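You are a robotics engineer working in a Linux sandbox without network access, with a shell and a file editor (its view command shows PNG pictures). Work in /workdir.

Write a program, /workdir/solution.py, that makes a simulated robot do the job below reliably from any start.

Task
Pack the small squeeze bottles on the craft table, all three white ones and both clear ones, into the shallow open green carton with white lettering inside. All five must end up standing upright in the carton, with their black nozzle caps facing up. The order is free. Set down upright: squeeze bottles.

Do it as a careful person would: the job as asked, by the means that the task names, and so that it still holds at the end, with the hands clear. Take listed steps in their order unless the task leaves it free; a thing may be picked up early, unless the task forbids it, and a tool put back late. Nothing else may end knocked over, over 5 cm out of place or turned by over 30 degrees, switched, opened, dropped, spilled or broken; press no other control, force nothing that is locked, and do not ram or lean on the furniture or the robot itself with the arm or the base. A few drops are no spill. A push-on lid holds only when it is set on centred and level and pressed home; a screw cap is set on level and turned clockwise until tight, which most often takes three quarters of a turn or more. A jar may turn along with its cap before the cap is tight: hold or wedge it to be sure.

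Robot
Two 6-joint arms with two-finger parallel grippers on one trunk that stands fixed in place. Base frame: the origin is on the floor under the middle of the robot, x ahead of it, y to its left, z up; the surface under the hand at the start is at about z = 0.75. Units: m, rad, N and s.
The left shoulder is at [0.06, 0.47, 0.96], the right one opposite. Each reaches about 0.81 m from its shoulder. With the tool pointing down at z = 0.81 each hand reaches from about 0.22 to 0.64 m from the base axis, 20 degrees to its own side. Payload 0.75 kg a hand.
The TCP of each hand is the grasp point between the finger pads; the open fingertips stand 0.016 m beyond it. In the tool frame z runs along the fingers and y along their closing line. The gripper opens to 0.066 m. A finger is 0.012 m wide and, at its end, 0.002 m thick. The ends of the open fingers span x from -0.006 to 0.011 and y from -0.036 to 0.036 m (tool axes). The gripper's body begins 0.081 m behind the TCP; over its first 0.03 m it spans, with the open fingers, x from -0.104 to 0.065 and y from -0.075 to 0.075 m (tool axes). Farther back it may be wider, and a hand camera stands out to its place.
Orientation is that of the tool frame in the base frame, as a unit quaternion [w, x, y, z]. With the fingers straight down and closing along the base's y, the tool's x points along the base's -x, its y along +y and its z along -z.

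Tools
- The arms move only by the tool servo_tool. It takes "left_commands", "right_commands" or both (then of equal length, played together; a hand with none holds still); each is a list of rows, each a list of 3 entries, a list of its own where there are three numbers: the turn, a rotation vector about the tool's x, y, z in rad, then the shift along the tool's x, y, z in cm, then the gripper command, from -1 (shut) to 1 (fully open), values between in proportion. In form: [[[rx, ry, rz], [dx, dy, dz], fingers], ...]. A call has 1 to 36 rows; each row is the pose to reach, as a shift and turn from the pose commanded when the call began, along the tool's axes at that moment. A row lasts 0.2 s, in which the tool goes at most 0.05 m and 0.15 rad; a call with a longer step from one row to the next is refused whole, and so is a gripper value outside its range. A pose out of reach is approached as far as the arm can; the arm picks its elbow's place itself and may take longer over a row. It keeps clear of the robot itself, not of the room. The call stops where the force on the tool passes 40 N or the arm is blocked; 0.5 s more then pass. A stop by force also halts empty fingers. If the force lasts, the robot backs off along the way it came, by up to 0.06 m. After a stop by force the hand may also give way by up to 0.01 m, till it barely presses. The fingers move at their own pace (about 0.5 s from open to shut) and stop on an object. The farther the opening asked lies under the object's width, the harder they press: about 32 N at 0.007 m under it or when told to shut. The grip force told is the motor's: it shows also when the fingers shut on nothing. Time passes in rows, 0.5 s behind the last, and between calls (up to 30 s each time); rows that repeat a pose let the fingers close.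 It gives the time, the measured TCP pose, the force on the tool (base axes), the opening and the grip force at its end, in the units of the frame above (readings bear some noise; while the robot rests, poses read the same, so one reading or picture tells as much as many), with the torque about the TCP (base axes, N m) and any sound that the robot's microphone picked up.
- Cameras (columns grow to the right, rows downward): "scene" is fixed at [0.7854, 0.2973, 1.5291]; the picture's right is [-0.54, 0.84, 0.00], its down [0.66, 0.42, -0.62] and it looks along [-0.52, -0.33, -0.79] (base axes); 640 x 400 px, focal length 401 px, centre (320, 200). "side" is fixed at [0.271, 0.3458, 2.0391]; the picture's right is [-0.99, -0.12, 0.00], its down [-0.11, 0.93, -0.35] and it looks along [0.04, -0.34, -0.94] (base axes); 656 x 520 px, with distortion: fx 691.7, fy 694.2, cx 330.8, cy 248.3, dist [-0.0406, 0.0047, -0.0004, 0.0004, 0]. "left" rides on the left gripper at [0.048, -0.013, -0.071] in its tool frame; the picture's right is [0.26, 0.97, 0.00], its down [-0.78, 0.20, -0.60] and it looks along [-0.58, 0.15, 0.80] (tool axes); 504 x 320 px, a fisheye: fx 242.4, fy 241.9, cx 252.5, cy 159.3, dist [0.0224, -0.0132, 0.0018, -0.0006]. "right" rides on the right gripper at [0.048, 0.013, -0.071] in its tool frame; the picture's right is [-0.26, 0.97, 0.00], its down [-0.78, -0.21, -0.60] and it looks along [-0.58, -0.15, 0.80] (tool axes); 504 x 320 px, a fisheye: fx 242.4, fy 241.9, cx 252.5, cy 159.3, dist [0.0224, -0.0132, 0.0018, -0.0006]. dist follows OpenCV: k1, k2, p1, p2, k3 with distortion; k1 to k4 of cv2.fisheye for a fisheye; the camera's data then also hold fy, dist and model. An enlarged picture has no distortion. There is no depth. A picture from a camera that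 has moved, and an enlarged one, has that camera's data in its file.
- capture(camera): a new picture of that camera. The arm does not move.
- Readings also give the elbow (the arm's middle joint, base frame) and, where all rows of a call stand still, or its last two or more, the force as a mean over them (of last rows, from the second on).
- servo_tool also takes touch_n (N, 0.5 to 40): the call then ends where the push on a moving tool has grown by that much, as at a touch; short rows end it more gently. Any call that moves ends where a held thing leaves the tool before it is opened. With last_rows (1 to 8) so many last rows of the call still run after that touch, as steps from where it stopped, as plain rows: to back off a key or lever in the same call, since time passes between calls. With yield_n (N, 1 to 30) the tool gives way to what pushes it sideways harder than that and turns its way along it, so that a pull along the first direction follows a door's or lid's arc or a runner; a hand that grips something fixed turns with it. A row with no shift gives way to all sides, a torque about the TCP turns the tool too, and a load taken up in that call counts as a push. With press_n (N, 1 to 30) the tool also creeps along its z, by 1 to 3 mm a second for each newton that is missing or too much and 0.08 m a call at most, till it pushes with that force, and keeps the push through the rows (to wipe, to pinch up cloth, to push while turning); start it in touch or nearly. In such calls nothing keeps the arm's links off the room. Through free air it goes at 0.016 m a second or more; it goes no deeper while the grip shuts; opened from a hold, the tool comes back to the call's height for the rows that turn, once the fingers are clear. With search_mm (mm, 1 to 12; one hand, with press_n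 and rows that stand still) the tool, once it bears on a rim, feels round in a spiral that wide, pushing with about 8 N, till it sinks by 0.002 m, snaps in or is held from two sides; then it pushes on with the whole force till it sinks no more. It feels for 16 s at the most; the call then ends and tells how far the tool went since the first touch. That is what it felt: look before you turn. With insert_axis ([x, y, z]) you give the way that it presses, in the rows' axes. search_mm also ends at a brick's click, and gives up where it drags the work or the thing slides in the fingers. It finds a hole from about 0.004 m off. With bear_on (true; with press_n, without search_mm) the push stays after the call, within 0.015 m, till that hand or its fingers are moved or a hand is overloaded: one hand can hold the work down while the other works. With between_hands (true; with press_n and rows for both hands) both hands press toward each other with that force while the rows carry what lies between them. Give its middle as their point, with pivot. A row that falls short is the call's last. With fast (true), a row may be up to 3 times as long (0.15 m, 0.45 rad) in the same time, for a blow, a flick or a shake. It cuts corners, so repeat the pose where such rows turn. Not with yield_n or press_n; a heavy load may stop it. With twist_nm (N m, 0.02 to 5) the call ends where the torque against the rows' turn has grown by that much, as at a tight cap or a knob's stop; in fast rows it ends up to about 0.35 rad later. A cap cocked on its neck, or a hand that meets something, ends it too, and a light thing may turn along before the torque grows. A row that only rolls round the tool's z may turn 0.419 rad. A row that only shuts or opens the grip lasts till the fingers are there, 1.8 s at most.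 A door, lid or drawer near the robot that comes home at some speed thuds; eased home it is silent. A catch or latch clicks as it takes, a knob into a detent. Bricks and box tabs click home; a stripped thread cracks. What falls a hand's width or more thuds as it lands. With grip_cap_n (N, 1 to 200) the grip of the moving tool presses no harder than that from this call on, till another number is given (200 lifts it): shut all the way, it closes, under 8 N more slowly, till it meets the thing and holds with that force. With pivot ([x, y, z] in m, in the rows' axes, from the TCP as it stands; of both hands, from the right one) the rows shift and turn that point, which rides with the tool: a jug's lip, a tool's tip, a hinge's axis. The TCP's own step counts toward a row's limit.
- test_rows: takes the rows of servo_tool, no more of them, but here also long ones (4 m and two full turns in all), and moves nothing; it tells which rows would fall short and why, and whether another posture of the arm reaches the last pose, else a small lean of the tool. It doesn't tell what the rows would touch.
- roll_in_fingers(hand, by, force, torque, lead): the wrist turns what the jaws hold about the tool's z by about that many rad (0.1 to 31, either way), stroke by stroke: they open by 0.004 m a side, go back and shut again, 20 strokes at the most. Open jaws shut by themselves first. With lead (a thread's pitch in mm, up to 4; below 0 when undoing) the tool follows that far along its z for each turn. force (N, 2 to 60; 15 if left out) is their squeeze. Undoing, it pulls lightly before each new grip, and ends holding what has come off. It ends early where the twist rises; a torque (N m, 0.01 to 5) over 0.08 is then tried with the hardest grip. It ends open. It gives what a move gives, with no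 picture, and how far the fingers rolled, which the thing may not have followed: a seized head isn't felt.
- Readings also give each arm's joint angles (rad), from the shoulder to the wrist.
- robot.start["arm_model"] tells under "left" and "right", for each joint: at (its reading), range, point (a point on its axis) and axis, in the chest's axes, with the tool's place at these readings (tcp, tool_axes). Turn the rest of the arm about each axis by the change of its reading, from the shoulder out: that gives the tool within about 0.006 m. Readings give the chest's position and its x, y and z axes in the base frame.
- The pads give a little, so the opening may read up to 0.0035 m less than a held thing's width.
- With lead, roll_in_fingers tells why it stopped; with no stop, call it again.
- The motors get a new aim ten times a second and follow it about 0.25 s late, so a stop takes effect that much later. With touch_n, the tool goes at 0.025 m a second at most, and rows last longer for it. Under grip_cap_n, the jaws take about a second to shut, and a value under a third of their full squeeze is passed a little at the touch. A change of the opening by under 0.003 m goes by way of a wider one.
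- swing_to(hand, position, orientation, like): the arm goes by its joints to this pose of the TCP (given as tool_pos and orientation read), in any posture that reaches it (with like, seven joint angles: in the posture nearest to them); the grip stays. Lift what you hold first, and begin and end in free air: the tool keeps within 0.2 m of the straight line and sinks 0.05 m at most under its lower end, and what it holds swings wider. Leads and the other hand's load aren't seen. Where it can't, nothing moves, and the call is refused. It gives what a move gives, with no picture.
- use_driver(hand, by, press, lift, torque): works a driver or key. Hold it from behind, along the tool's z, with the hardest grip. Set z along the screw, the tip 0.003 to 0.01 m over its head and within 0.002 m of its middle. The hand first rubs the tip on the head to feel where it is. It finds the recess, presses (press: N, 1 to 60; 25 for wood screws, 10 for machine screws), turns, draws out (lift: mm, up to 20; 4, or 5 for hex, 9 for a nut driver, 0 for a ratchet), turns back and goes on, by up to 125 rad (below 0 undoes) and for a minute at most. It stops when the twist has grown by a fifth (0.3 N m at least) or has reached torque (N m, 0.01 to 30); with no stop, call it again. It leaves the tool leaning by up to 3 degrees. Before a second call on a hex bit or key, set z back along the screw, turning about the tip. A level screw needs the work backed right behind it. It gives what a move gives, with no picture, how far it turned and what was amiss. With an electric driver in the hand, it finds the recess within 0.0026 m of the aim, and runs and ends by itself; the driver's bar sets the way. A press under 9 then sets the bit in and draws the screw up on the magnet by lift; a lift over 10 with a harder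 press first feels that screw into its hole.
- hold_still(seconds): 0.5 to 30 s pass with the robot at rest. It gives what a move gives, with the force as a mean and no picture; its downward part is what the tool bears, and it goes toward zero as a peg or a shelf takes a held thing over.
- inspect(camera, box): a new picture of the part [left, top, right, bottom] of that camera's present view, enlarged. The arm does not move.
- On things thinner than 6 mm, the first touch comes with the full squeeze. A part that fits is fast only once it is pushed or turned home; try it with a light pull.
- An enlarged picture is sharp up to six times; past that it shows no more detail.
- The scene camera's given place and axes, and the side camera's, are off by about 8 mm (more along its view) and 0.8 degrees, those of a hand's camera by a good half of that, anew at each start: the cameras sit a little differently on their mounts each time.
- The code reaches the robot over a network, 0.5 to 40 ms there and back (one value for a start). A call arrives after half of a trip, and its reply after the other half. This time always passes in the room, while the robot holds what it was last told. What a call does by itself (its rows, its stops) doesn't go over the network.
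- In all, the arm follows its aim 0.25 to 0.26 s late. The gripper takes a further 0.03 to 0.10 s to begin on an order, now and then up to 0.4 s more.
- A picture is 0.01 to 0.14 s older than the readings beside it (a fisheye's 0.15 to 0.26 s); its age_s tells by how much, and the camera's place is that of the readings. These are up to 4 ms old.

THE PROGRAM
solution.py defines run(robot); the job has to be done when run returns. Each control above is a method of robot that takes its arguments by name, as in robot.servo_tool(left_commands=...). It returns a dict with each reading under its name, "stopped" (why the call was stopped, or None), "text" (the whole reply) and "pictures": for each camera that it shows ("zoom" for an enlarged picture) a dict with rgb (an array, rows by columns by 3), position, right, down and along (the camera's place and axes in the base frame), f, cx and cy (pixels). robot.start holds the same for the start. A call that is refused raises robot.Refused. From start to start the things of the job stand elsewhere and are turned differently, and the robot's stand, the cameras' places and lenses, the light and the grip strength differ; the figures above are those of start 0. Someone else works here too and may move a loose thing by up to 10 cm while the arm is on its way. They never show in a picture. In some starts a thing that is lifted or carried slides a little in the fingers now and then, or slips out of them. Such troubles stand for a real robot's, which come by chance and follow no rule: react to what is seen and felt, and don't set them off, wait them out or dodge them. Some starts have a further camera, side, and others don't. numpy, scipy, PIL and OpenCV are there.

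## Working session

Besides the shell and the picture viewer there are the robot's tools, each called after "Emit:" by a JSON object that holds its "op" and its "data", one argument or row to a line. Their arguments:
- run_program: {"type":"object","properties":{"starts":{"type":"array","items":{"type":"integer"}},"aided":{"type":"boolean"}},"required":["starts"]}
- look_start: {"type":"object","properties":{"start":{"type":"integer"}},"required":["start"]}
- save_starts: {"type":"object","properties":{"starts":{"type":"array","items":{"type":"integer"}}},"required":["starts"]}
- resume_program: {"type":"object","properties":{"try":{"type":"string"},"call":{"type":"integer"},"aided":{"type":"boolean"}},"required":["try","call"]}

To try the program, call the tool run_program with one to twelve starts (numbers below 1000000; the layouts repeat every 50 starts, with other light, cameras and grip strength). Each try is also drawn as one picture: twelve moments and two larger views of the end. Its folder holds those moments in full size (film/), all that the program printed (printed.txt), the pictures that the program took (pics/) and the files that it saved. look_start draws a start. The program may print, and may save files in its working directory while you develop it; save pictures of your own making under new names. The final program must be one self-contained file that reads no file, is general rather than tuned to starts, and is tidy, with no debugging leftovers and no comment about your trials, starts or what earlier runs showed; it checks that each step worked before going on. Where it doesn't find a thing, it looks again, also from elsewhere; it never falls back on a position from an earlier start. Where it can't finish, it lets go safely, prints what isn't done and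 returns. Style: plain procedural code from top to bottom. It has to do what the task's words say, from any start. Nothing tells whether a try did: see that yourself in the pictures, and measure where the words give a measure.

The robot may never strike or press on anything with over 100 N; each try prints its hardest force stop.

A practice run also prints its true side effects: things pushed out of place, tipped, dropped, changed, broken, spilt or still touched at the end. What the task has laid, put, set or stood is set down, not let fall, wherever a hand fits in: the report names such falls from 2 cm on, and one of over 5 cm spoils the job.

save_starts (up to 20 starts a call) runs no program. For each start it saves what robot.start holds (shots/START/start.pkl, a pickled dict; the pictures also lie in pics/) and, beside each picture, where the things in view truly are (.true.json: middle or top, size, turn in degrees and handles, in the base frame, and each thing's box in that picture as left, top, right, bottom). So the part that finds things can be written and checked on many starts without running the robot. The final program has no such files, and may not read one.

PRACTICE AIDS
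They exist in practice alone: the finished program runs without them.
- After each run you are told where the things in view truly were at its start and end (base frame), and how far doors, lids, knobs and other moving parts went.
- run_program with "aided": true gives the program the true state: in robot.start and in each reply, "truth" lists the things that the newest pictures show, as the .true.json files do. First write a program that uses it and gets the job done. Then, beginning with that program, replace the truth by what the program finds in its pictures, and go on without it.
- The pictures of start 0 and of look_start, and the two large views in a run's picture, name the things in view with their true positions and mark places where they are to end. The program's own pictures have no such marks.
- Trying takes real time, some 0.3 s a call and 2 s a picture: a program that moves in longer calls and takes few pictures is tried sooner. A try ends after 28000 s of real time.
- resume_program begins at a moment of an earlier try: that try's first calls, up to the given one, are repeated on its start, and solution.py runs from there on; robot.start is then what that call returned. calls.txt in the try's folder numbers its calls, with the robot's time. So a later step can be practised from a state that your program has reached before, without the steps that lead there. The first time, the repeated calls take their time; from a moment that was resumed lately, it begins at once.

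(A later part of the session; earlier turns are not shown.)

View /workdir/runs/025_start30/film.png

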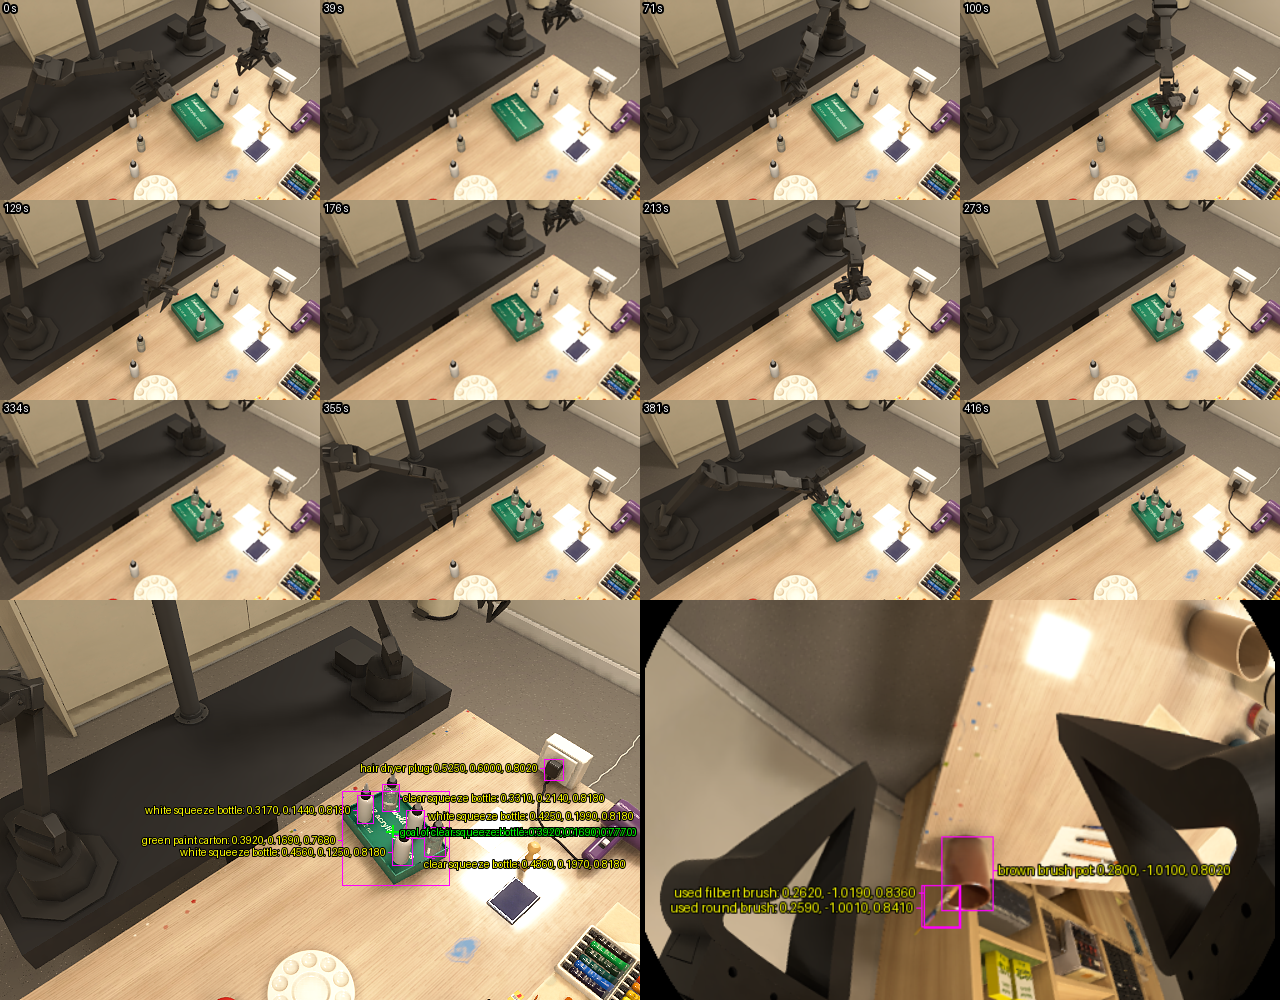

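```bash
cd /workdir && cat dev/v8.py
```

```text
"""Packs the five squeeze bottles upright into the shallow green carton.

A fixed camera maps the table before every step, which also checks the step before. The hand cameras guide
each grasp and set-down. A pose is [x, y, z, heading, bank, tilt]; a bottle is a pair (foot, axis).
"""
import functools
import itertools

import cv2
import numpy as np
from scipy import ndimage
from scipy.optimize import least_squares
from scipy.spatial.transform import Rotation

UP = np.array([0.0, 0.0, 1.0])
HANDS = ("left", "right")
BOTTLES = 5
ROUNDS = 30

# Heights and sizes of the table, the carton (half length, half width) and a bottle.
TABLE, FLOOR, RIM = 0.75, 0.774, 0.786
CARTON = np.array([0.109, 0.0735])
RADIUS, MIDDLE, COLLAR = 0.018, 0.05, 0.086

# The arm, its finger openings and the choices open to the planner.
LINK, WRIST, SPAN = 0.303, 0.2, 0.588
ELBOW_UP = [0, -0.4, 0, 2, 0, 1.5, 0]
TRAVEL, STAND_OFF = 0.985, 0.925
SHUT, LOOSE, WIDE, FULL = 0.0, 0.048, 0.06, 0.066
SQUEEZE = 35
TILTS = np.radians([0, 10, 20, 28, 36, 45, 55, 65])
RAISING, TURNING = np.radians([-55, -45, 45, 55, 65]), np.radians([-105, -90, -75, -60, 60, 75, 90, 105, 120])
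PINCHES = [(hold, opening) for hold in (MIDDLE, 0.035, 0.018, 0.06) for opening in (WIDE, LOOSE)]
SPINS = np.radians(np.arange(-180, 180, 15))
SLOTS = np.array(list(itertools.product(np.linspace(-0.069, 0.069, 7), (-0.033, 0, 0.033))))
TOO_COSTLY, LEFT_OUT = 45.0, 250.0
HANDY = np.array([0.36, 0.0])
LOOKOUTS = np.array([(x, y, TABLE) for y in (0.1, -0.1, 0.34, -0.34) for x in (0.32, 0.56)])

# A bottle's silhouette (radius, height, rounding, slope, part) and the two rims of its black cap.
LOWER, CAP, UPPER, NOZZLE, BODY = range(5)
PROFILE = [(11.5, 81, 0, 0, CAP), (11.5, 85, 0, 0, CAP), (11.5, 89, 0, 0, CAP), (11.5, 90, 4.4, 30, CAP),
           (11.5, 90, 4.4, 50, CAP), (5.3, 104, 0, 8, NOZZLE), (4.8, 110, 0, 8, NOZZLE), (3.2, 117, 0, 12, NOZZLE),
           (18, 65, 13, 15, BODY), *[(18, z, 0, 0, BODY) for z in (8, 20, 32, 44, 54, 62)],
           *[(18, 2.2, 2.2, slope, BODY) for slope in (-30, -55, -78)]]
CONTOUR = np.array([(r / 1e3, z / 1e3, rounding / 1e3, np.radians(90 + side * (slope - 90)), part)
                    for r, z, rounding, slope, part in PROFILE for side in (1, -1)]).T
ARCS = np.array([(0.01135, 0.078, np.radians(a), 1, LOWER) for a in range(-66, 67, 22)]
                + [(0.0069, 0.0945, np.radians(a), -1, UPPER) for a in range(-50, 51, 25)]).T
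PART = np.r_[CONTOUR[4], ARCS[4]]

# Points along the carton's walls, and the way that each wall faces.
WALLS, FACING = np.array([(n + t * n[::-1], n) for n in np.array([(1, 0), (-1, 0), (0, 1), (0, -1)])
                          for t in np.linspace(-0.92, 0.92, 10 if n[0] else 14)]).transpose(1, 0, 2)

# Scores that a fitted outline needs, and the slopes of a bottle's axis that are searched.
SURE, LIKELY, FAINT = 0.72, 0.6, 0.42
STANDING, LYING, LEANING = (np.pi / 2,), (0, 0.28, 0.55), (0.8, 1.05)

# The state of each arm, and the place of each fixed camera on the map.
arms, eyes = {}, {}


# ---------------------------------------------------------------- geometry

def length(v):
    return np.linalg.norm(v, axis=-1)


def unit(v):
    return v / (length(v)[..., None] + 1e-12)


def angle(a, b):
    return np.arccos(np.clip((a * b).sum(-1), -1, 1))


def turn(vector):
    return Rotation.from_rotvec(vector).as_matrix()


def turn_between(a, b):
    return turn(unit(np.cross(a, b)) * angle(a, b))


def mesh(*axes):
    return np.stack(np.meshgrid(*axes, indexing="ij"), -1).reshape(-1, len(axes))


def in_carton(carton, local):
    return np.r_[carton[:2], FLOOR] + local @ turn(carton[2] * UP)[:, :2].T


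def beyond_walls(carton, points):
    return np.abs((points[..., :2] - carton[:2]) @ turn(carton[2] * UP)[:2, :2]) - CARTON


def upright(bottle):
    return bottle[1][2] > 0.99


def packed(bottle):
    return upright(bottle) and bottle[0][2] > (TABLE + FLOOR) / 2


def middle(bottle):
    return bottle[0] + MIDDLE * bottle[1]


def apart(a, b):
    return length((middle(a) - middle(b))[:2])


def body_gap(a, b):
    """The gap between two bottles, seen from above."""
    first, second = (foot[:2] + np.linspace(0.015, 0.105, 5)[:, None] * axis[:2] for foot, axis in (a, b))
    return length(first[:, None] - second).min() - 2 * RADIUS


# ---------------------------------------------------------------- pictures

def project(cam, points):
    d = points - cam["position"]
    x, y, z = d @ cam["right"], d @ cam["down"], d @ cam["along"]
    k = cam.get("dist")
    if cam.get("model") == "fisheye":
        r = np.hypot(x, y) + 1e-9
        t = np.arctan2(r, z)
        q = t * t
        s = t * (1 + q * (k[0] + q * (k[1] + q * (k[2] + q * k[3])))) / r
        x, y = x * s, y * s
    else:
        x, y = x / np.maximum(z, 1e-3), y / np.maximum(z, 1e-3)
        if k is not None:
            q = x * x + y * y
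            s = 1 + q * (k[0] + q * (k[1] + q * k[4]))
            x, y = (x * s + 2 * k[2] * x * y + k[3] * (q + 2 * x * x),
                    y * s + 2 * k[3] * x * y + k[2] * (q + 2 * y * y))
    return np.stack([cam["cx"] + cam["f"] * x, cam["cy"] + cam.get("fy", cam["f"]) * y], -1)


def carried(cam, position, rot=np.eye(3)):
    return dict(cam, position=position + rot @ cam["position"], **{k: rot @ cam[k] for k in ("right", "down", "along")})


def placement(cam):
    return {k: cam[k] for k in ("position", "right", "down", "along")}


def develop(picture):
    """Adds the maps that outlines are matched against: brightness, greenness and edge direction."""
    rgb = cv2.GaussianBlur(picture["rgb"].astype(np.float32), (0, 0), 0.6)
    grey = rgb.mean(2)
    exposure = float(np.percentile(grey, 75))
    dy, dx = np.gradient(rgb, axis=(0, 1))
    flow = cv2.GaussianBlur(np.stack([dx * dx - dy * dy, 2 * dx * dy, dx * dx + dy * dy], 2).sum(3), (0, 0), 0.7)
    return dict(picture, colour=rgb, light=np.log(grey + 15), bright=np.clip(5 * grey / exposure - 2, 0, 1),
                green=100 * (rgb[..., 1] - rgb[..., 0]) / exposure, flow=flow[..., :2] / (flow[..., 2:] + 12))


def in_batches(function, *arrays):
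    """Applies a function to a thousand rows at a time, to spare memory."""
    return np.concatenate([function(*(array[i:i + 1000] for array in arrays)) for i in range(0, len(arrays[0]), 1000)])


def sample(image, pixels):
    return in_batches(lambda grid: cv2.remap(image, grid, None, cv2.INTER_LINEAR, borderValue=(np.nan,) * 3),
                      pixels.astype(np.float32) - 0.5)


def contrast(image, pixels, normals, reach):
    return np.nan_to_num(sample(image, pixels + reach * normals) - sample(image, pixels - reach * normals))


def climb(score, x, steps, rounds):
    """Pattern search for the highest score, halving the steps each round."""
    ways = mesh(*[(0, -step, step) for step in steps])
    for _ in range(rounds):
        for _ in range(8):
            best = score(x + ways).argmax()
            x = x + ways[best]
            if best == 0:
                break
        ways = ways / 2
    return x


def snap(outline, strength, x, prior, reaches):
    """Pulls an outline onto the strongest edges within each reach (pixels) in turn."""
    for reach in reaches:
        pixels, normals = outline(x[None])
        across = np.arange(-reach, reach + 0.01, 0.25)
        found = strength(pixels + across[:, None, None] * normals, normals, 1)
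        best = across[found.argmax(0)]
        weight = np.clip(found.max(0), 0, 1) * (np.abs(best) < reach)
        edges = pixels + best[:, None] * normals

        def misfit(x):
            off = np.nan_to_num(((outline(x[None])[0] - edges) * normals).sum(-1)[0]) / (0.25 * reach)
            return np.r_[weight * off * (1 + off ** 2) ** -0.4, prior(x[None])[0]]

        x = least_squares(misfit, x, x_scale=0.01, max_nfev=8).x
    return x


def mount_shift(cam):
    """How far a hand camera (given in tool axes) sits off its stated place, from the open fingers' outline."""
    corners = np.array([[0.0122, 0.0477, -0.0086], [0.0082, 0.0334, 0.0164],
                        [-0.0019, 0.0332, 0.0164], [-0.0139, 0.0363, -0.0186]])
    points, ahead = [], []
    for side, (i, count) in itertools.product((-1, 1), enumerate((8, 3, 8))):
        a, b = corners[i] * [1, side, 1], corners[i + 1] * [1, side, 1]
        points += [a + (b - a) * (k + 0.5) / count for k in range(count)]
        ahead += [side * unit(b - a) * 0.001] * count
    points = np.array(points)
    outward = unit(project(cam, points + ahead) - project(cam, points))[:, ::-1] * [-1, 1]

    def score(shifts, reach):
        return np.tanh(3 * contrast(cam["light"], project(cam, points - shifts[:, None]), outward, reach)).mean(1)

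    grid = mesh(*[np.arange(-0.014, 0.0141, 0.002)] * 3)
    shifts = np.array([climb(lambda x: score(x, 1.2), x, [0.001] * 3, 4) for x in grid[np.argsort(-score(grid, 3))[:20]]])
    return shifts[score(shifts, 1.2).argmax()]


# ---------------------------------------------------------------- bottles in a picture

def bottle_outline(cam, feet, axes):
    """Pixels and outward normals of the outlines that bottles in these poses would show."""
    axes = np.broadcast_to(axes, feet.shape)
    eye = cam["position"] - feet
    height = (eye * axes).sum(1, keepdims=True)
    front = eye - height * axes
    away = length(front)[:, None] + 1e-6
    frame = np.stack([front / away, np.cross(axes, front / away), axes], 1)
    r, z, rounding, slope, _ = CONTOUR
    rise = np.arctan2(height - z, away)
    forward = np.minimum(r / away, 1) * (np.cos(slope) * np.cos(rise)) ** 2 - np.sin(slope) * np.sin(rise)
    normals = np.stack(np.broadcast_arrays(forward, np.cos(slope), np.sin(slope) * np.cos(rise)), -1)
    points = z[:, None] * UP + (r - rounding)[:, None] * unit(normals * [1, 1, 0]) + rounding[:, None] * normals
    r, z, a, sign, _ = ARCS
    out = sign[:, None] * unit(np.stack([(height - z) * np.cos(a), (height - z) * np.sin(a), r - away * np.cos(a)], -1))
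    rims = np.broadcast_to(np.stack([r * np.cos(a), r * np.sin(a), z], -1), out.shape)
    points = feet[:, None] + np.concatenate([points, rims], 1) @ frame
    pixels = project(cam, points)
    return pixels, unit(project(cam, points + 0.001 * np.concatenate([normals, out], 1) @ frame) - pixels)


def edge_reach(cam, points):
    return np.clip(0.002 * cam["f"] / length(cam["position"] - points), 1, 3.5)


def bottle_score(cam, feet, axes):
    """Near 1 where a dark cap lies between a lighter nozzle and body, with edges running along the outline."""
    pixels, normals = bottle_outline(cam, feet, axes)
    step = np.tanh(2 * contrast(cam["light"], pixels, normals, edge_reach(cam, feet + COLLAR * axes)[:, None, None]))
    flow, (nx, ny) = np.nan_to_num(sample(cam["flow"], pixels)), np.moveaxis(normals, -1, 0)
    along = flow[..., 0] * (nx * nx - ny * ny) + 2 * flow[..., 1] * nx * ny
    lower, sides, upper = (step[:, PART == part].mean(1) for part in (LOWER, CAP, UPPER))
    return (0.15 * (lower + sides + upper + np.minimum(lower, upper))
            + sum(weight * along[:, PART == part].mean(1) for part, weight in ((CAP, 0.1), (NOZZLE, 0.05), (BODY, 0.25))))


def bottle_edges(cam, pixels, normals, reach):
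    step = contrast(cam["colour"], pixels, normals, reach)
    return np.where(PART < NOZZLE, step.mean(-1), length(step) / 1.7) / 20


def fit_bottle(cam, bottle, prior):
    """The best fitting bottle near a guess, and its score. The prior gives misfits in standard deviations."""
    foot, axis = bottle
    collar = foot + COLLAR * axis
    view = unit(cam["position"] - collar)
    side = unit(np.cross(axis, view))

    def pose(x):
        axes = unit(axis + x[:, 3:] @ [side, np.cross(side, axis)])
        return collar + x[:, :3] @ [side, np.cross(view, side), view] - COLLAR * axes, axes

    x = climb(lambda x: bottle_score(cam, *pose(x)) - 0.004 * (prior(*pose(x)) ** 2).sum(1), np.zeros(5),
              [0.0015, 0.0015, 0.04 * length(cam["position"] - collar), 0.05, 0.05], 2)
    x = snap(lambda x: bottle_outline(cam, *pose(x)), functools.partial(bottle_edges, cam), x,
             lambda x: prior(*pose(x)), (edge_reach(cam, collar) + 1, 2, 1.5))
    feet, axes = pose(x[None])
    return (feet[0], axes[0]), bottle_score(cam, feet, axes)[0]


def resting(guess, pivot, lean, drop, slide):
    """Prior for a bottle that rests as guessed, seen by a camera that may be turned a little about the pivot."""
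    foot, axis = guess

    def prior(feet, axes):
        shift = feet + MIDDLE * axes - middle(guess)
        if not upright(guess):
            return np.c_[shift / [slide, slide, 3 * drop], (axes - axis) / [0.2, 0.2, 3 * lean]]
        return np.c_[shift[:, :2] / slide, (((feet - pivot) * axes).sum(1) + pivot[2] - foot[2]) / drop, axes[:, :2] / lean]

    return prior


def best_guesses(cam, feet, axes, count):
    """The best scoring of these bottles, each with its cap at another place in the picture."""
    scores, collars = in_batches(functools.partial(bottle_score, cam), feet, axes), feet + COLLAR * axes
    pixels, guesses = project(cam, collars), []
    while len(guesses) < count and scores.max() > (0.3 if guesses else -1):
        best = scores.argmax()
        guesses.append((feet[best], axes[best]))
        scores[length(pixels - pixels[best]) < 4 * edge_reach(cam, collars[best])] = -1
    return guesses


def bottles_near(cam, bottle, radius, rise, prior, count):
    """Fits from a guess and from the best few places around it."""
    steps = np.arange(-radius, radius + 1e-4, 0.002)
    feet = bottle[0] + mesh(steps, steps, np.linspace(-rise, rise, 5))
    guesses = best_guesses(cam, feet, np.broadcast_to(bottle[1], feet.shape), count)
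    return [fit_bottle(cam, guess, prior) for guess in guesses + [bottle]]


def dark_caps(cam, carton, axes):
    """Feet and axes of the bottles, resting in the carton or on the table, whose caps would lie on dark spots."""
    height = COLLAR * axes[0, 2] + RADIUS * length(axes[0, :2])
    grid, found = mesh(np.arange(0.12, 0.82, 0.0025), np.arange(-0.62, 0.62, 0.0025), [FLOOR + height]), []
    grid = grid[length(grid - cam["position"]) < cam["range"]]
    sight = grid - cam["position"]
    views, lower = unit(-sight), grid + sight * (TABLE - FLOOR) / sight[:, 2:]
    for axis in axes:
        outside = beyond_walls(carton, grid - (COLLAR - MIDDLE) * axis).max(1) > -0.014
        collars = np.where(outside[:, None], lower, grid)
        front = unit(views - np.outer(views @ axis, axis))
        cap, nozzle, shoulder = sample(cam["light"], project(cam, np.stack(
            [collars + r * front + z * axis for r, z in ((0.011, 0.001), (0.004, 0.014), (0.017, -0.017))], 1))).T
        feet = collars[(nozzle - cap > 0.1) & (shoulder - cap > 0.2)] - COLLAR * axis
        found.append(np.c_[feet, np.broadcast_to(axis, feet.shape)])
    return np.hsplit(np.concatenate(found), 2)


def same_cap(cam, a, b):
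    first, second = (foot + COLLAR * axis - cam["position"] for foot, axis in (a, b))
< truncated lines 341-948 >
...S]:
        cam = look_down(robot, hand, spot, 0.3)
        park(robot, hand)
        if cam:
            yield carried(cam, -arms[hand]["offset"])


def searches(robot, cams):
    """Pictures with the slopes to try in them. Leaning comes last, since a standing bottle can look much like it."""
    tried = []
    for cam in itertools.chain(cams, lookouts(robot)):
        tried.append(cam)
        yield cam, STANDING
    for cam in tried:
        yield cam, LEANING


def zoomed_score(robot, cam, bottle):
    """How well a doubtful bottle fits in an enlarged picture of a fixed camera."""
    (u, v), (height, width) = project(cam, middle(bottle) + 0.012 * bottle[1]), cam["light"].shape
    half = 0.11 * cam["f"] / length(cam["position"] - middle(bottle))
    box = np.clip([u - half, v - half, u + half, v + half], 0, [width, height] * 2).astype(int)
    zoom = develop(robot.inspect(camera=cam["name"], box=box.tolist())["pictures"]["zoom"])
    prior = resting(bottle, bottle[0], 0.02, 0.002, 1)
    fits = bottles_near(dict(zoom, position=cam["position"]), bottle, 0.004, 0.002, prior, 1)
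    return max(score for _, score in fits)


def survey(robot, hints):
    """The carton and the bottles that are in no hand; looks from further places while any is missing.

    A doubtful bottle counts if another picture showed it there too, or if it is among the hints.
    """
    cams = [fixed_view(robot, name) for name in eyes]
    carton, bottles = locate_carton(cams), []
    expected = BOTTLES - sum(map(holding, HANDS))
    for cam, slopes in searches(robot, cams):
        if carton is None and cam["name"] in HANDS:
            carton = locate_carton([cam])
        if carton is None:
            continue
        fits = find_bottles(cam, carton, slopes)
        all_standing = sum(score > SURE for _, score in fits) >= expected
        if slopes == STANDING and (not all_standing or any(arm["failures"] for arm in arms.values())):
            fits = find_bottles(cam, carton, STANDING + LYING)
        doubtful = []
        for bottle, score in fits:
            known = any(apart(bottle, other) < 0.034 or same_cap(cam, bottle, other) for other in bottles)
            if len(bottles) < expected and score > (FAINT if upright(bottle) else LIKELY) and not known:
                s0 = score
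                if score < SURE and cam["name"] not in HANDS:
                    score = zoomed_score(robot, cam, bottle)
                dbg("bottle", cam["name"], bottle[0], "" if upright(bottle) else bottle[1], s0, score)
                hinted = any(apart(bottle, hint) < 0.015 and bottle[1] @ hint[1] > 0.9 for hint in hints)
                if score > LIKELY:
                    (bottles if score > SURE or hinted else doubtful).append(bottle)
        hints = hints + doubtful
        align_arms(robot, carton)
        if len(bottles) == expected:
            break
    return carton, bottles


def bare_spots(cam, carton):
    """Spots in front of the robot, clear of the carton, where the picture shows plain table all around."""
    spots = mesh(np.arange(0.28, 0.49, 0.05), np.arange(-0.3, 0.31, 0.06), [TABLE])
    steps = np.arange(-0.04, 0.041, 0.004)
    light = sample(cam["light"], project(cam, spots[:, None] + mesh(steps, steps, [0])))
    return spots[(light.std(1) < 0.06) & (beyond_walls(carton, spots).max(1) > 0.06)]


def disturbed(robot, hand, carton, bottles):
    """Whether a fixed camera shows the carton or a bottle somewhere else than on the map."""
    for name in eyes:
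        cam = fixed_view(robot, name)
        (seen, score), unmoved = find_carton(cam), carton_score(cam, carton)[0]
        change = length(seen[:2] - carton[:2]) + CARTON[0] * abs(np.sin(seen[2] - carton[2]))
        gripper = unit(arms[hand]["pos"] - arms[hand]["offset"] - cam["position"])
        new = [bottle for bottle, fit in find_bottles(cam, carton, STANDING)
               if fit > SURE and angle(unit(middle(bottle) - cam["position"]), gripper) > 0.08
               and not any(apart(bottle, other) < 0.025 or same_cap(cam, bottle, other) for other in bottles)]
        dbg("watch", name, 1000 * change, float(score), float(unmoved), new or "")
        if new or (change > 0.01 and score > max(FAINT, unmoved + 0.12)):
            dbg("DISTURBED", seen)
            return True
        if unmoved > FAINT:
            break
    return False


# ---------------------------------------------------------------- taking a bottle and setting it down

def sight(robot, hand, bottle, radius):
    """The bottle nearest to where it is expected in the arm's readings, or None. A standing one shows the vertical."""
    arm, first = arms[hand], radius > 0.02
    prior = resting(bottle, arm["pos"], *((0.07, 0.008, 1) if first else (0.025, 0.002, 0.3 * radius)))
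    cam = hand_view(robot, hand)
    fits = bottles_near(cam, bottle, radius, radius / 2, prior, 4 if first else 2)
    dbg("look", radius, "tcp", arm["pos"], *["%s%s %.2f" % (np.round(1000 * (f[0][0] - bottle[0])), np.round(np.degrees(f[0][1] - bottle[1]), 1), f[1]) for f in fits])
    fits = [(seen, score) for seen, score in fits if score > LIKELY and apart(seen, bottle) < radius + 0.012]
    if not fits:
        return None
    (foot, axis), score = max(fits, key=lambda fit: fit[1] - 10 * apart(fit[0], bottle))
    if not upright(bottle):
        # A weak fit tells the direction, but not the distance.
        ray = middle((foot, axis)) - cam["position"]
        return foot + (score < SURE) * ray * ((middle(bottle) - cam["position"])[2] / ray[2] - 1), axis
    if length(middle(bottle) - arm["pos"]) < 0.05:
        return middle((foot, axis)) - MIDDLE * UP, UP
    fix = turn_between(axis, UP)
    arm["skew"] = arm["rot"].T @ fix @ arm["rot"] @ arm["skew"]
    return arm["pos"] + fix @ (foot - arm["pos"]), UP


def close_in(robot, hand, pose, tolerance, near_table):
    """Like settle. Near the table it goes by touch, and fingertips that meet it a little early are there too."""
    if not near_table:
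        return settle(robot, hand, pose, tolerance)
    return settle(robot, hand, pose, tolerance, touch_n=12) or length(pose[:3] - arms[hand]["pos"]) < 0.014


def pick(robot, step, carton, bottles):
    """Closes in on a bottle under the hand's camera, grips it and lifts it. True if it is in the hand."""
    hand, mapped, (hold, opening) = step["hand"], step["bottle"], step["pinch"]
    arm, others = arms[hand], [bottle for bottle in bottles if bottle is not mapped]

    def grip(bottle):
        return grip_pose(hand, bottle, turn_between(mapped[1], bottle[1]) @ attitude(step["take"]), hold)

    arm["opening"] = opening
    cap_behind_camera = attitude(step["take"])[:, 0] @ mapped[1] > 0
    lookout = stand_off(shifted(step["take"], arm["offset"] + cap_behind_camera * mapped[1] * [0.06, 0.06, 0]))
    if not set_out(robot, hand, lookout) or disturbed(robot, hand, carton, bottles):
        return False
    bottle = sight(robot, hand, (mapped[0] + arm["offset"], mapped[1]), 0.05)
    if bottle is None:
        return False
    found = bottle[0] - arm["offset"], bottle[1]
    if any(apart(found, other) < apart(found, mapped) for other in others) or (
            apart(found, mapped) > 0.02 and clearance(hand, grip(bottle), opening, others) < 0.003):
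        return False
    if length((stand_off(grip(bottle)) - lookout)[:2]) > 0.01 and not move(robot, hand, stand_off(grip(bottle))):
        return False
    for back, tolerance, radius in ((0.075, 0.012, 0.016), (0.035, 0.006, 0.01), (0, 0.003, 0.01)):
        if not close_in(robot, hand, backed(grip(bottle), back), tolerance, not (back or upright(bottle))):
            return False
        seen = sight(robot, hand, bottle, radius)
        if seen is None and back and upright(bottle):
            return False
        bottle = seen or bottle
    pose = grip(bottle)
    if length(pose[:3] - arm["pos"]) > 0.004 and not close_in(robot, hand, pose, 0.003, not upright(bottle)):
        return False
    if not fingers(robot, hand, SHUT) or abs(arm["width"] - 2 * RADIUS + 0.003) > 0.005:
        fingers(robot, hand, opening)
        return False
    axes = arm["rot"] @ arm["skew"]
    arm["load"] = (bottle[0] - arm["pos"]) @ axes, bottle[1] @ axes
    arm["origin"] = dict(hand=hand, goal=found, put=step["take"])
    return move(robot, hand, at_height(aim(hand), TRAVEL + 0.01), 0.025) and holding(hand)


def check_load(robot, hand):
    """Measures anew how the bottle sits in the fingers. Returns the picture with the bottle blanked, or None."""
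    arm, cam = arms[hand], hand_view(robot, hand)
    if not holding(hand):
        return None
    near, across = dict(cam, **arm["mount"]), np.array([0, 1, 0])
    centre, axis = middle(arm["load"]) * (1 - across), arm["load"][1]
    frame = np.column_stack([np.cross(across, axis), across, axis])

    def prior(feet, axes):
        return np.c_[(feet + MIDDLE * axes - centre) @ frame / [0.002, 0.001, 0.015], axes @ frame[:, :2] / [0.15, 0.015]]

    fits = bottles_near(near, arm["load"], 0.004, 0.002, prior, 1)
    if max(score for _, score in fits) < 0.8:
        leans = turn(np.outer((-0.3, -0.15, 0, 0.15, 0.3), across)) @ axis
        for slide, lean in itertools.product((0, 0.012, 0.024, 0.036), leans):
            fits += bottles_near(near, (centre - slide * axis - MIDDLE * lean, lean), 0.006, 0.004, prior, 1)
    bottle, score = max(fits, key=lambda fit: fit[1] - 0.008 * (prior(*np.array(fit[0])[:, None]) ** 2).sum())
    dbg("held", np.round(1000 * (bottle[0] - arm["load"][0]), 1), "local", np.round(1000 * middle(bottle), 1), "axis", np.round(np.degrees((arm["rot"] @ arm["skew"] @ bottle[1])[:2]), 1), score, "w", arm["width"])
    if score > LIKELY:
        arm["load"] = bottle
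    hull = cv2.convexHull(bottle_outline(near, arm["load"][0][None], arm["load"][1])[0][0].astype(np.int32))
    mask = cv2.dilate(cv2.fillConvexPoly(np.zeros(cam["green"].shape, np.uint8), hull, 1), np.ones((5, 5)))
    return dict(cam, green=np.where(mask, np.nan, cam["green"]))


def carry_pose(step, height):
    """The pose, in the arm's readings, that holds the bottle true to its goal and this high above it."""
    arm, (foot, axis), rot = arms[step["hand"]], step["goal"], attitude(step["put"])
    rot = turn_between(rot @ arm["load"][1], axis) @ rot
    return pose_of(step["hand"], foot + arm["offset"] + height * UP - rot @ arm["load"][0], rot)


def touch_down(robot, step):
    """Lowers the bottle in short steps until it bears, then eases the push. False if it is held up too high."""
    hand = step["hand"]
    arm = arms[hand]
    for _ in range(16):
        before = arm["pos"][2]
        if not move(robot, hand, shifted(aim(hand), -0.006 * UP), 0.006) or not holding(hand):
            return False
        height = arm["pos"][2] - carry_pose(step, 0)[2]
        touching = arm["push"] > (8 if before - arm["pos"][2] < 0.002 else 14)
        pressing = arm["pos"][2] - arm["aim"][0][2] > 0.022
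        dbg("down", 1000 * (before - arm["pos"][2]), "h", 1000 * height)
        if height < 0.011 and (touching or pressing):
            return move(robot, hand, shifted(aim(hand), 0.006 * UP), 0.009)
        if pressing:
            break
    arm["offset"] = arm["offset"] + 0.003 * UP
    return False


def carry_over(robot, step):
    """Takes the held bottle to above its goal, high enough to pass over the others."""
    hand = step["hand"]
    if arms[hand]["parked"] and not move(robot, hand, beside(hand)):
        return False
    if not check_load(robot, hand):
        return False
    over = carry_pose(step, 0)
    height = max(TRAVEL, over[2] + FLOOR + 0.145 - step["goal"][0][2])
    if arms[hand]["pos"][2] < height - 0.01 and not settle(robot, hand, at_height(aim(hand), height), 0.01):
        return False
    return move(robot, hand, at_height(over, height), 0.035)


def let_go(robot, hand, bottles):
    arms[hand]["load"] = None
    fingers(robot, hand, WIDE if clearance(hand, present_pose(hand), WIDE, bottles) > 0.01 else LOOSE)


def put(robot, step, carton, bottles):
    """Carries the held bottle to its goal, sets it down and lets go. True if it did."""
    hand = step["hand"]
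    if not (carry_over(robot, step) and check_load(robot, hand)):
        return False
    for pose, tolerance in ((at_height(carry_pose(step, 0), TRAVEL - 0.02), 0.012), (carry_pose(step, 0.035), 0.008)):
        if not settle(robot, hand, pose, tolerance) or disturbed(robot, hand, carton, bottles):
            return False
    cam = check_load(robot, hand)
    if cam is None:
        return False
    if packed(step["goal"]):
        steps = np.arange(-0.012, 0.013, 0.003)
        align(hand, cam, carton, [0.005, 0.005, 0.003, 0.02, 0.02, 0.015], mesh(steps, steps, *[[0]] * 4), 0.1)
    dbg("goal", step["goal"][0], "local", (step["goal"][0][:2] - carton[:2]) @ turn(carton[2] * UP)[:2, :2])
    if not (settle(robot, hand, carry_pose(step, 0.02), 0.005) and touch_down(robot, step)):
        return False
    let_go(robot, hand, bottles)
    return True


def put_back(robot, hand, bottles):
    """Sets a bottle that is still in the hand down where it was taken from."""
    step = arms[hand]["origin"]
    if carry_over(robot, step) and settle(robot, hand, carry_pose(step, 0.02), 0.005):
        touch_down(robot, step)
        let_go(robot, hand, bottles)
    park(robot, hand)


# ---------------------------------------------------------------- the job

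def run(robot):
    set_up(robot)
    carton, bottles, step = None, [], None
    for rounds_left in range(ROUNDS, -1, -1):
        try:
            for hand in HANDS:
                park(robot, hand)
            carton, bottles = survey(robot, list(filter(packed, bottles)) + ([step["goal"]] if step else []))
            step = plan(robot, carton, bottles) if rounds_left and carton is not None else None
            if step is None:
                break
            hand = step["hand"]
            if not (holding(hand) or pick(robot, step, carton, bottles)):
                dbg("PICK FAILED")
                arms[hand]["failures"].append(step["take"])
            elif not put(robot, step, carton, [bottle for bottle in bottles if bottle is not step["bottle"]]):
                dbg("PUT FAILED")
                arms[hand]["failures"].append(step["put"])
        except robot.Refused as refusal:
            print(f"A call was refused: {refusal}")
    for hand in filter(holding, HANDS):
        put_back(robot, hand, bottles)
    done, fallen = sum(map(packed, bottles)), sum(not upright(bottle) for bottle in bottles)
    if carton is None:
        print("Not done: the carton was not found.")
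    elif done < BOTTLES:
        print(f"Not done: {done} of {BOTTLES} bottles stand in the carton; {len(bottles) - done - fallen} stand "
              f"outside it, {fallen} lie on their side and {BOTTLES - len(bottles)} were not seen.")
    else:
        print(f"All {BOTTLES} bottles stand upright in the carton.")
```

```bash
cd /workdir && ls; ls dev; cat dev/wrap.py; cat dev/final.py; cat t51.py; cat dev/pic.py
```

```text
dev
f_scene.pkl
f_side.pkl
fixedset.pkl
handset.pkl
heldset.pkl
lay.py
lookset.pkl
m.png
m_after.png
m_high.png
m_low.png
m_scene.png
m_side.png
o0.pkl
o0.txt
o1.pkl
o1.txt
p0.pkl
p1.pkl
pics
runs
shots
solution.py
start0
t1.py
t10.py
t11.py
t12.py
t13.py
t14.py
t15.py
t16.py
t2.py
t20.py
t21.py
t22.py
t23.py
t24.py
t25.py
t26.py
t27.py
t28.py
t29.py
t3.py
t30.py
t31.py
t32.py
t33.py
t34.py
t35.py
t36.py
t37.py
t38.py
t39.py
t4.py
t40.py
t41.py
t42.py
t43.py
t44.py
t45.py
t46.py
t47.py
t48.py
t49.py
t5.py
t50.py
t51.py
t52.py
t53.py
t6.py
t7.py
t8.py
t9.py
base.py
drop.py
drop2.py
final.py
final_v7.py
geo.py
ih.py
lg.py
mkset.py
mont.py
noside.py
pic.py
replay.py
res_516.py
res_559.py
see.py
shove.py
sumry.py
v1.py
v2.py
v3.py
v4.py
v5.py
v6.py
v6a.py
v7.py
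v8.py
vis.py
wrap.py


# ---- dev wrapper
import pickle as _pk, builtins as _b, traceback as _tb, time as _tm
np.set_printoptions(precision=4, suppress=True, linewidth=200)
_LOG=[];_TXT=[];_NOW=[0.0]
def dbg(*a):
    _TXT.append('%6.1f #%d '%(_NOW[0],len(_LOG))+' '.join(('%.4g'%x if isinstance(x,float) else str(x)) for x in a))
def print(*a):
    dbg('PRINT',*a);_b.print(*a)
class _P:
    def __init__(s,r): s._r=r;s.start=r.start;s.Refused=r.Refused;s.truth=r.start.get('truth')
    def __getattr__(s,n):
        def f(**k):
            r=getattr(s._r,n)(**k)
            _NOW[0]=r.get('time',_NOW[0])
            if r.get('truth') is not None: s.truth=r['truth']
            e=dict(r);e['call']=n;e['args']={a:(b[-1] if a.endswith('commands') else b) for a,b in k.items()}
            e['pictures']={c:{a:(b if a!='rgb' else cv2.imencode('.png',b)[1]) for a,b in p.items()} for c,p in r.get('pictures',{}).items()}
            _LOG.append(e)
            if r.get('stopped'): dbg('STOPPED',r['stopped'])
            return r
        return f
_run=run
def run(robot):
    e=dict(robot.start);e['call']='start';e['args']={};e['pictures']={c:{a:(b if a!='rgb' else cv2.imencode('.png',b)[1]) for a,b in p.items()} for c,p in e['pictures'].items()};_LOG.append(e)
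    try: _run(_P(robot))
    except Exception:
        dbg(_tb.format_exc());_b.print(_tb.format_exc()[-600:])
    finally:
        _pk.dump(_LOG,open('log.pkl','wb'));open('dbg.txt','w').write('\n'.join(_TXT)+'\n')
import re,sys
out=[]
for l in open(sys.argv[1]).read().split('\n'):
    t=l.strip()
    if t.startswith('dbg(') or t.startswith('if "fall short" in text: dbg(') or t=='s0 = score': continue
    out.append(l)
s='\n'.join(out)
s=s.replace('''        text = robot.test_rows(**rows(hand, path))["text"]
        return "fall short" not in text
''','''        return "fall short" not in robot.test_rows(**rows(hand, path))["text"]
''')
assert 'dbg' not in s
open('solution.py','w').write(s)
import sys,pickle,types,time,resource;sys.path.insert(0,'dev')
import numpy as np
from pic import pic
np.set_printoptions(precision=3,suppress=True,linewidth=220)
V=types.ModuleType('v');exec(open(sys.argv[1]).read(),V.__dict__)
V.dbg=lambda *a:print('   ',*a)
n,run=sys.argv[2],sys.argv[3];P=dict(x.split('_')[::-1] for x in sys.argv[4:])
class R:
    start=pickle.load(open(f'shots/{n}/start.pkl','rb'));Refused=KeyError
    def capture(camera): return dict(pictures={camera:pic(f'runs/{run}_start{n}/pics/{P[camera]}_{camera}')})
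    def test_rows(**k): return dict(text='')
V.set_up(R)
mem=lambda:resource.getrusage(resource.RUSAGE_SELF).ru_maxrss//1024
t=time.time();cams=[V.fixed_view(R,k) for k in P];c=V.locate_carton(cams);print(time.time()-t,mem())
for cam in cams[::-1]:
    t=time.time();F=V.find_bottles(cam,c,V.SLOPES);print(cam['name'],time.time()-t,mem())
    for b,s in F[:7]: print('   ',np.r_[b],'%.2f'%s)
B=[b for b,s in F[:5]]
t=time.time();step=V.plan(R,c,B);print(step,time.time()-t,mem())
import json,numpy as np
from PIL import Image
def pic(path):
    j=json.load(open(path+'.json'));j['rgb']=np.array(Image.open(path+'.png').convert('RGB'))
    for k in ('position','right','down','along'): j[k]=np.array(j[k])
    return j
```

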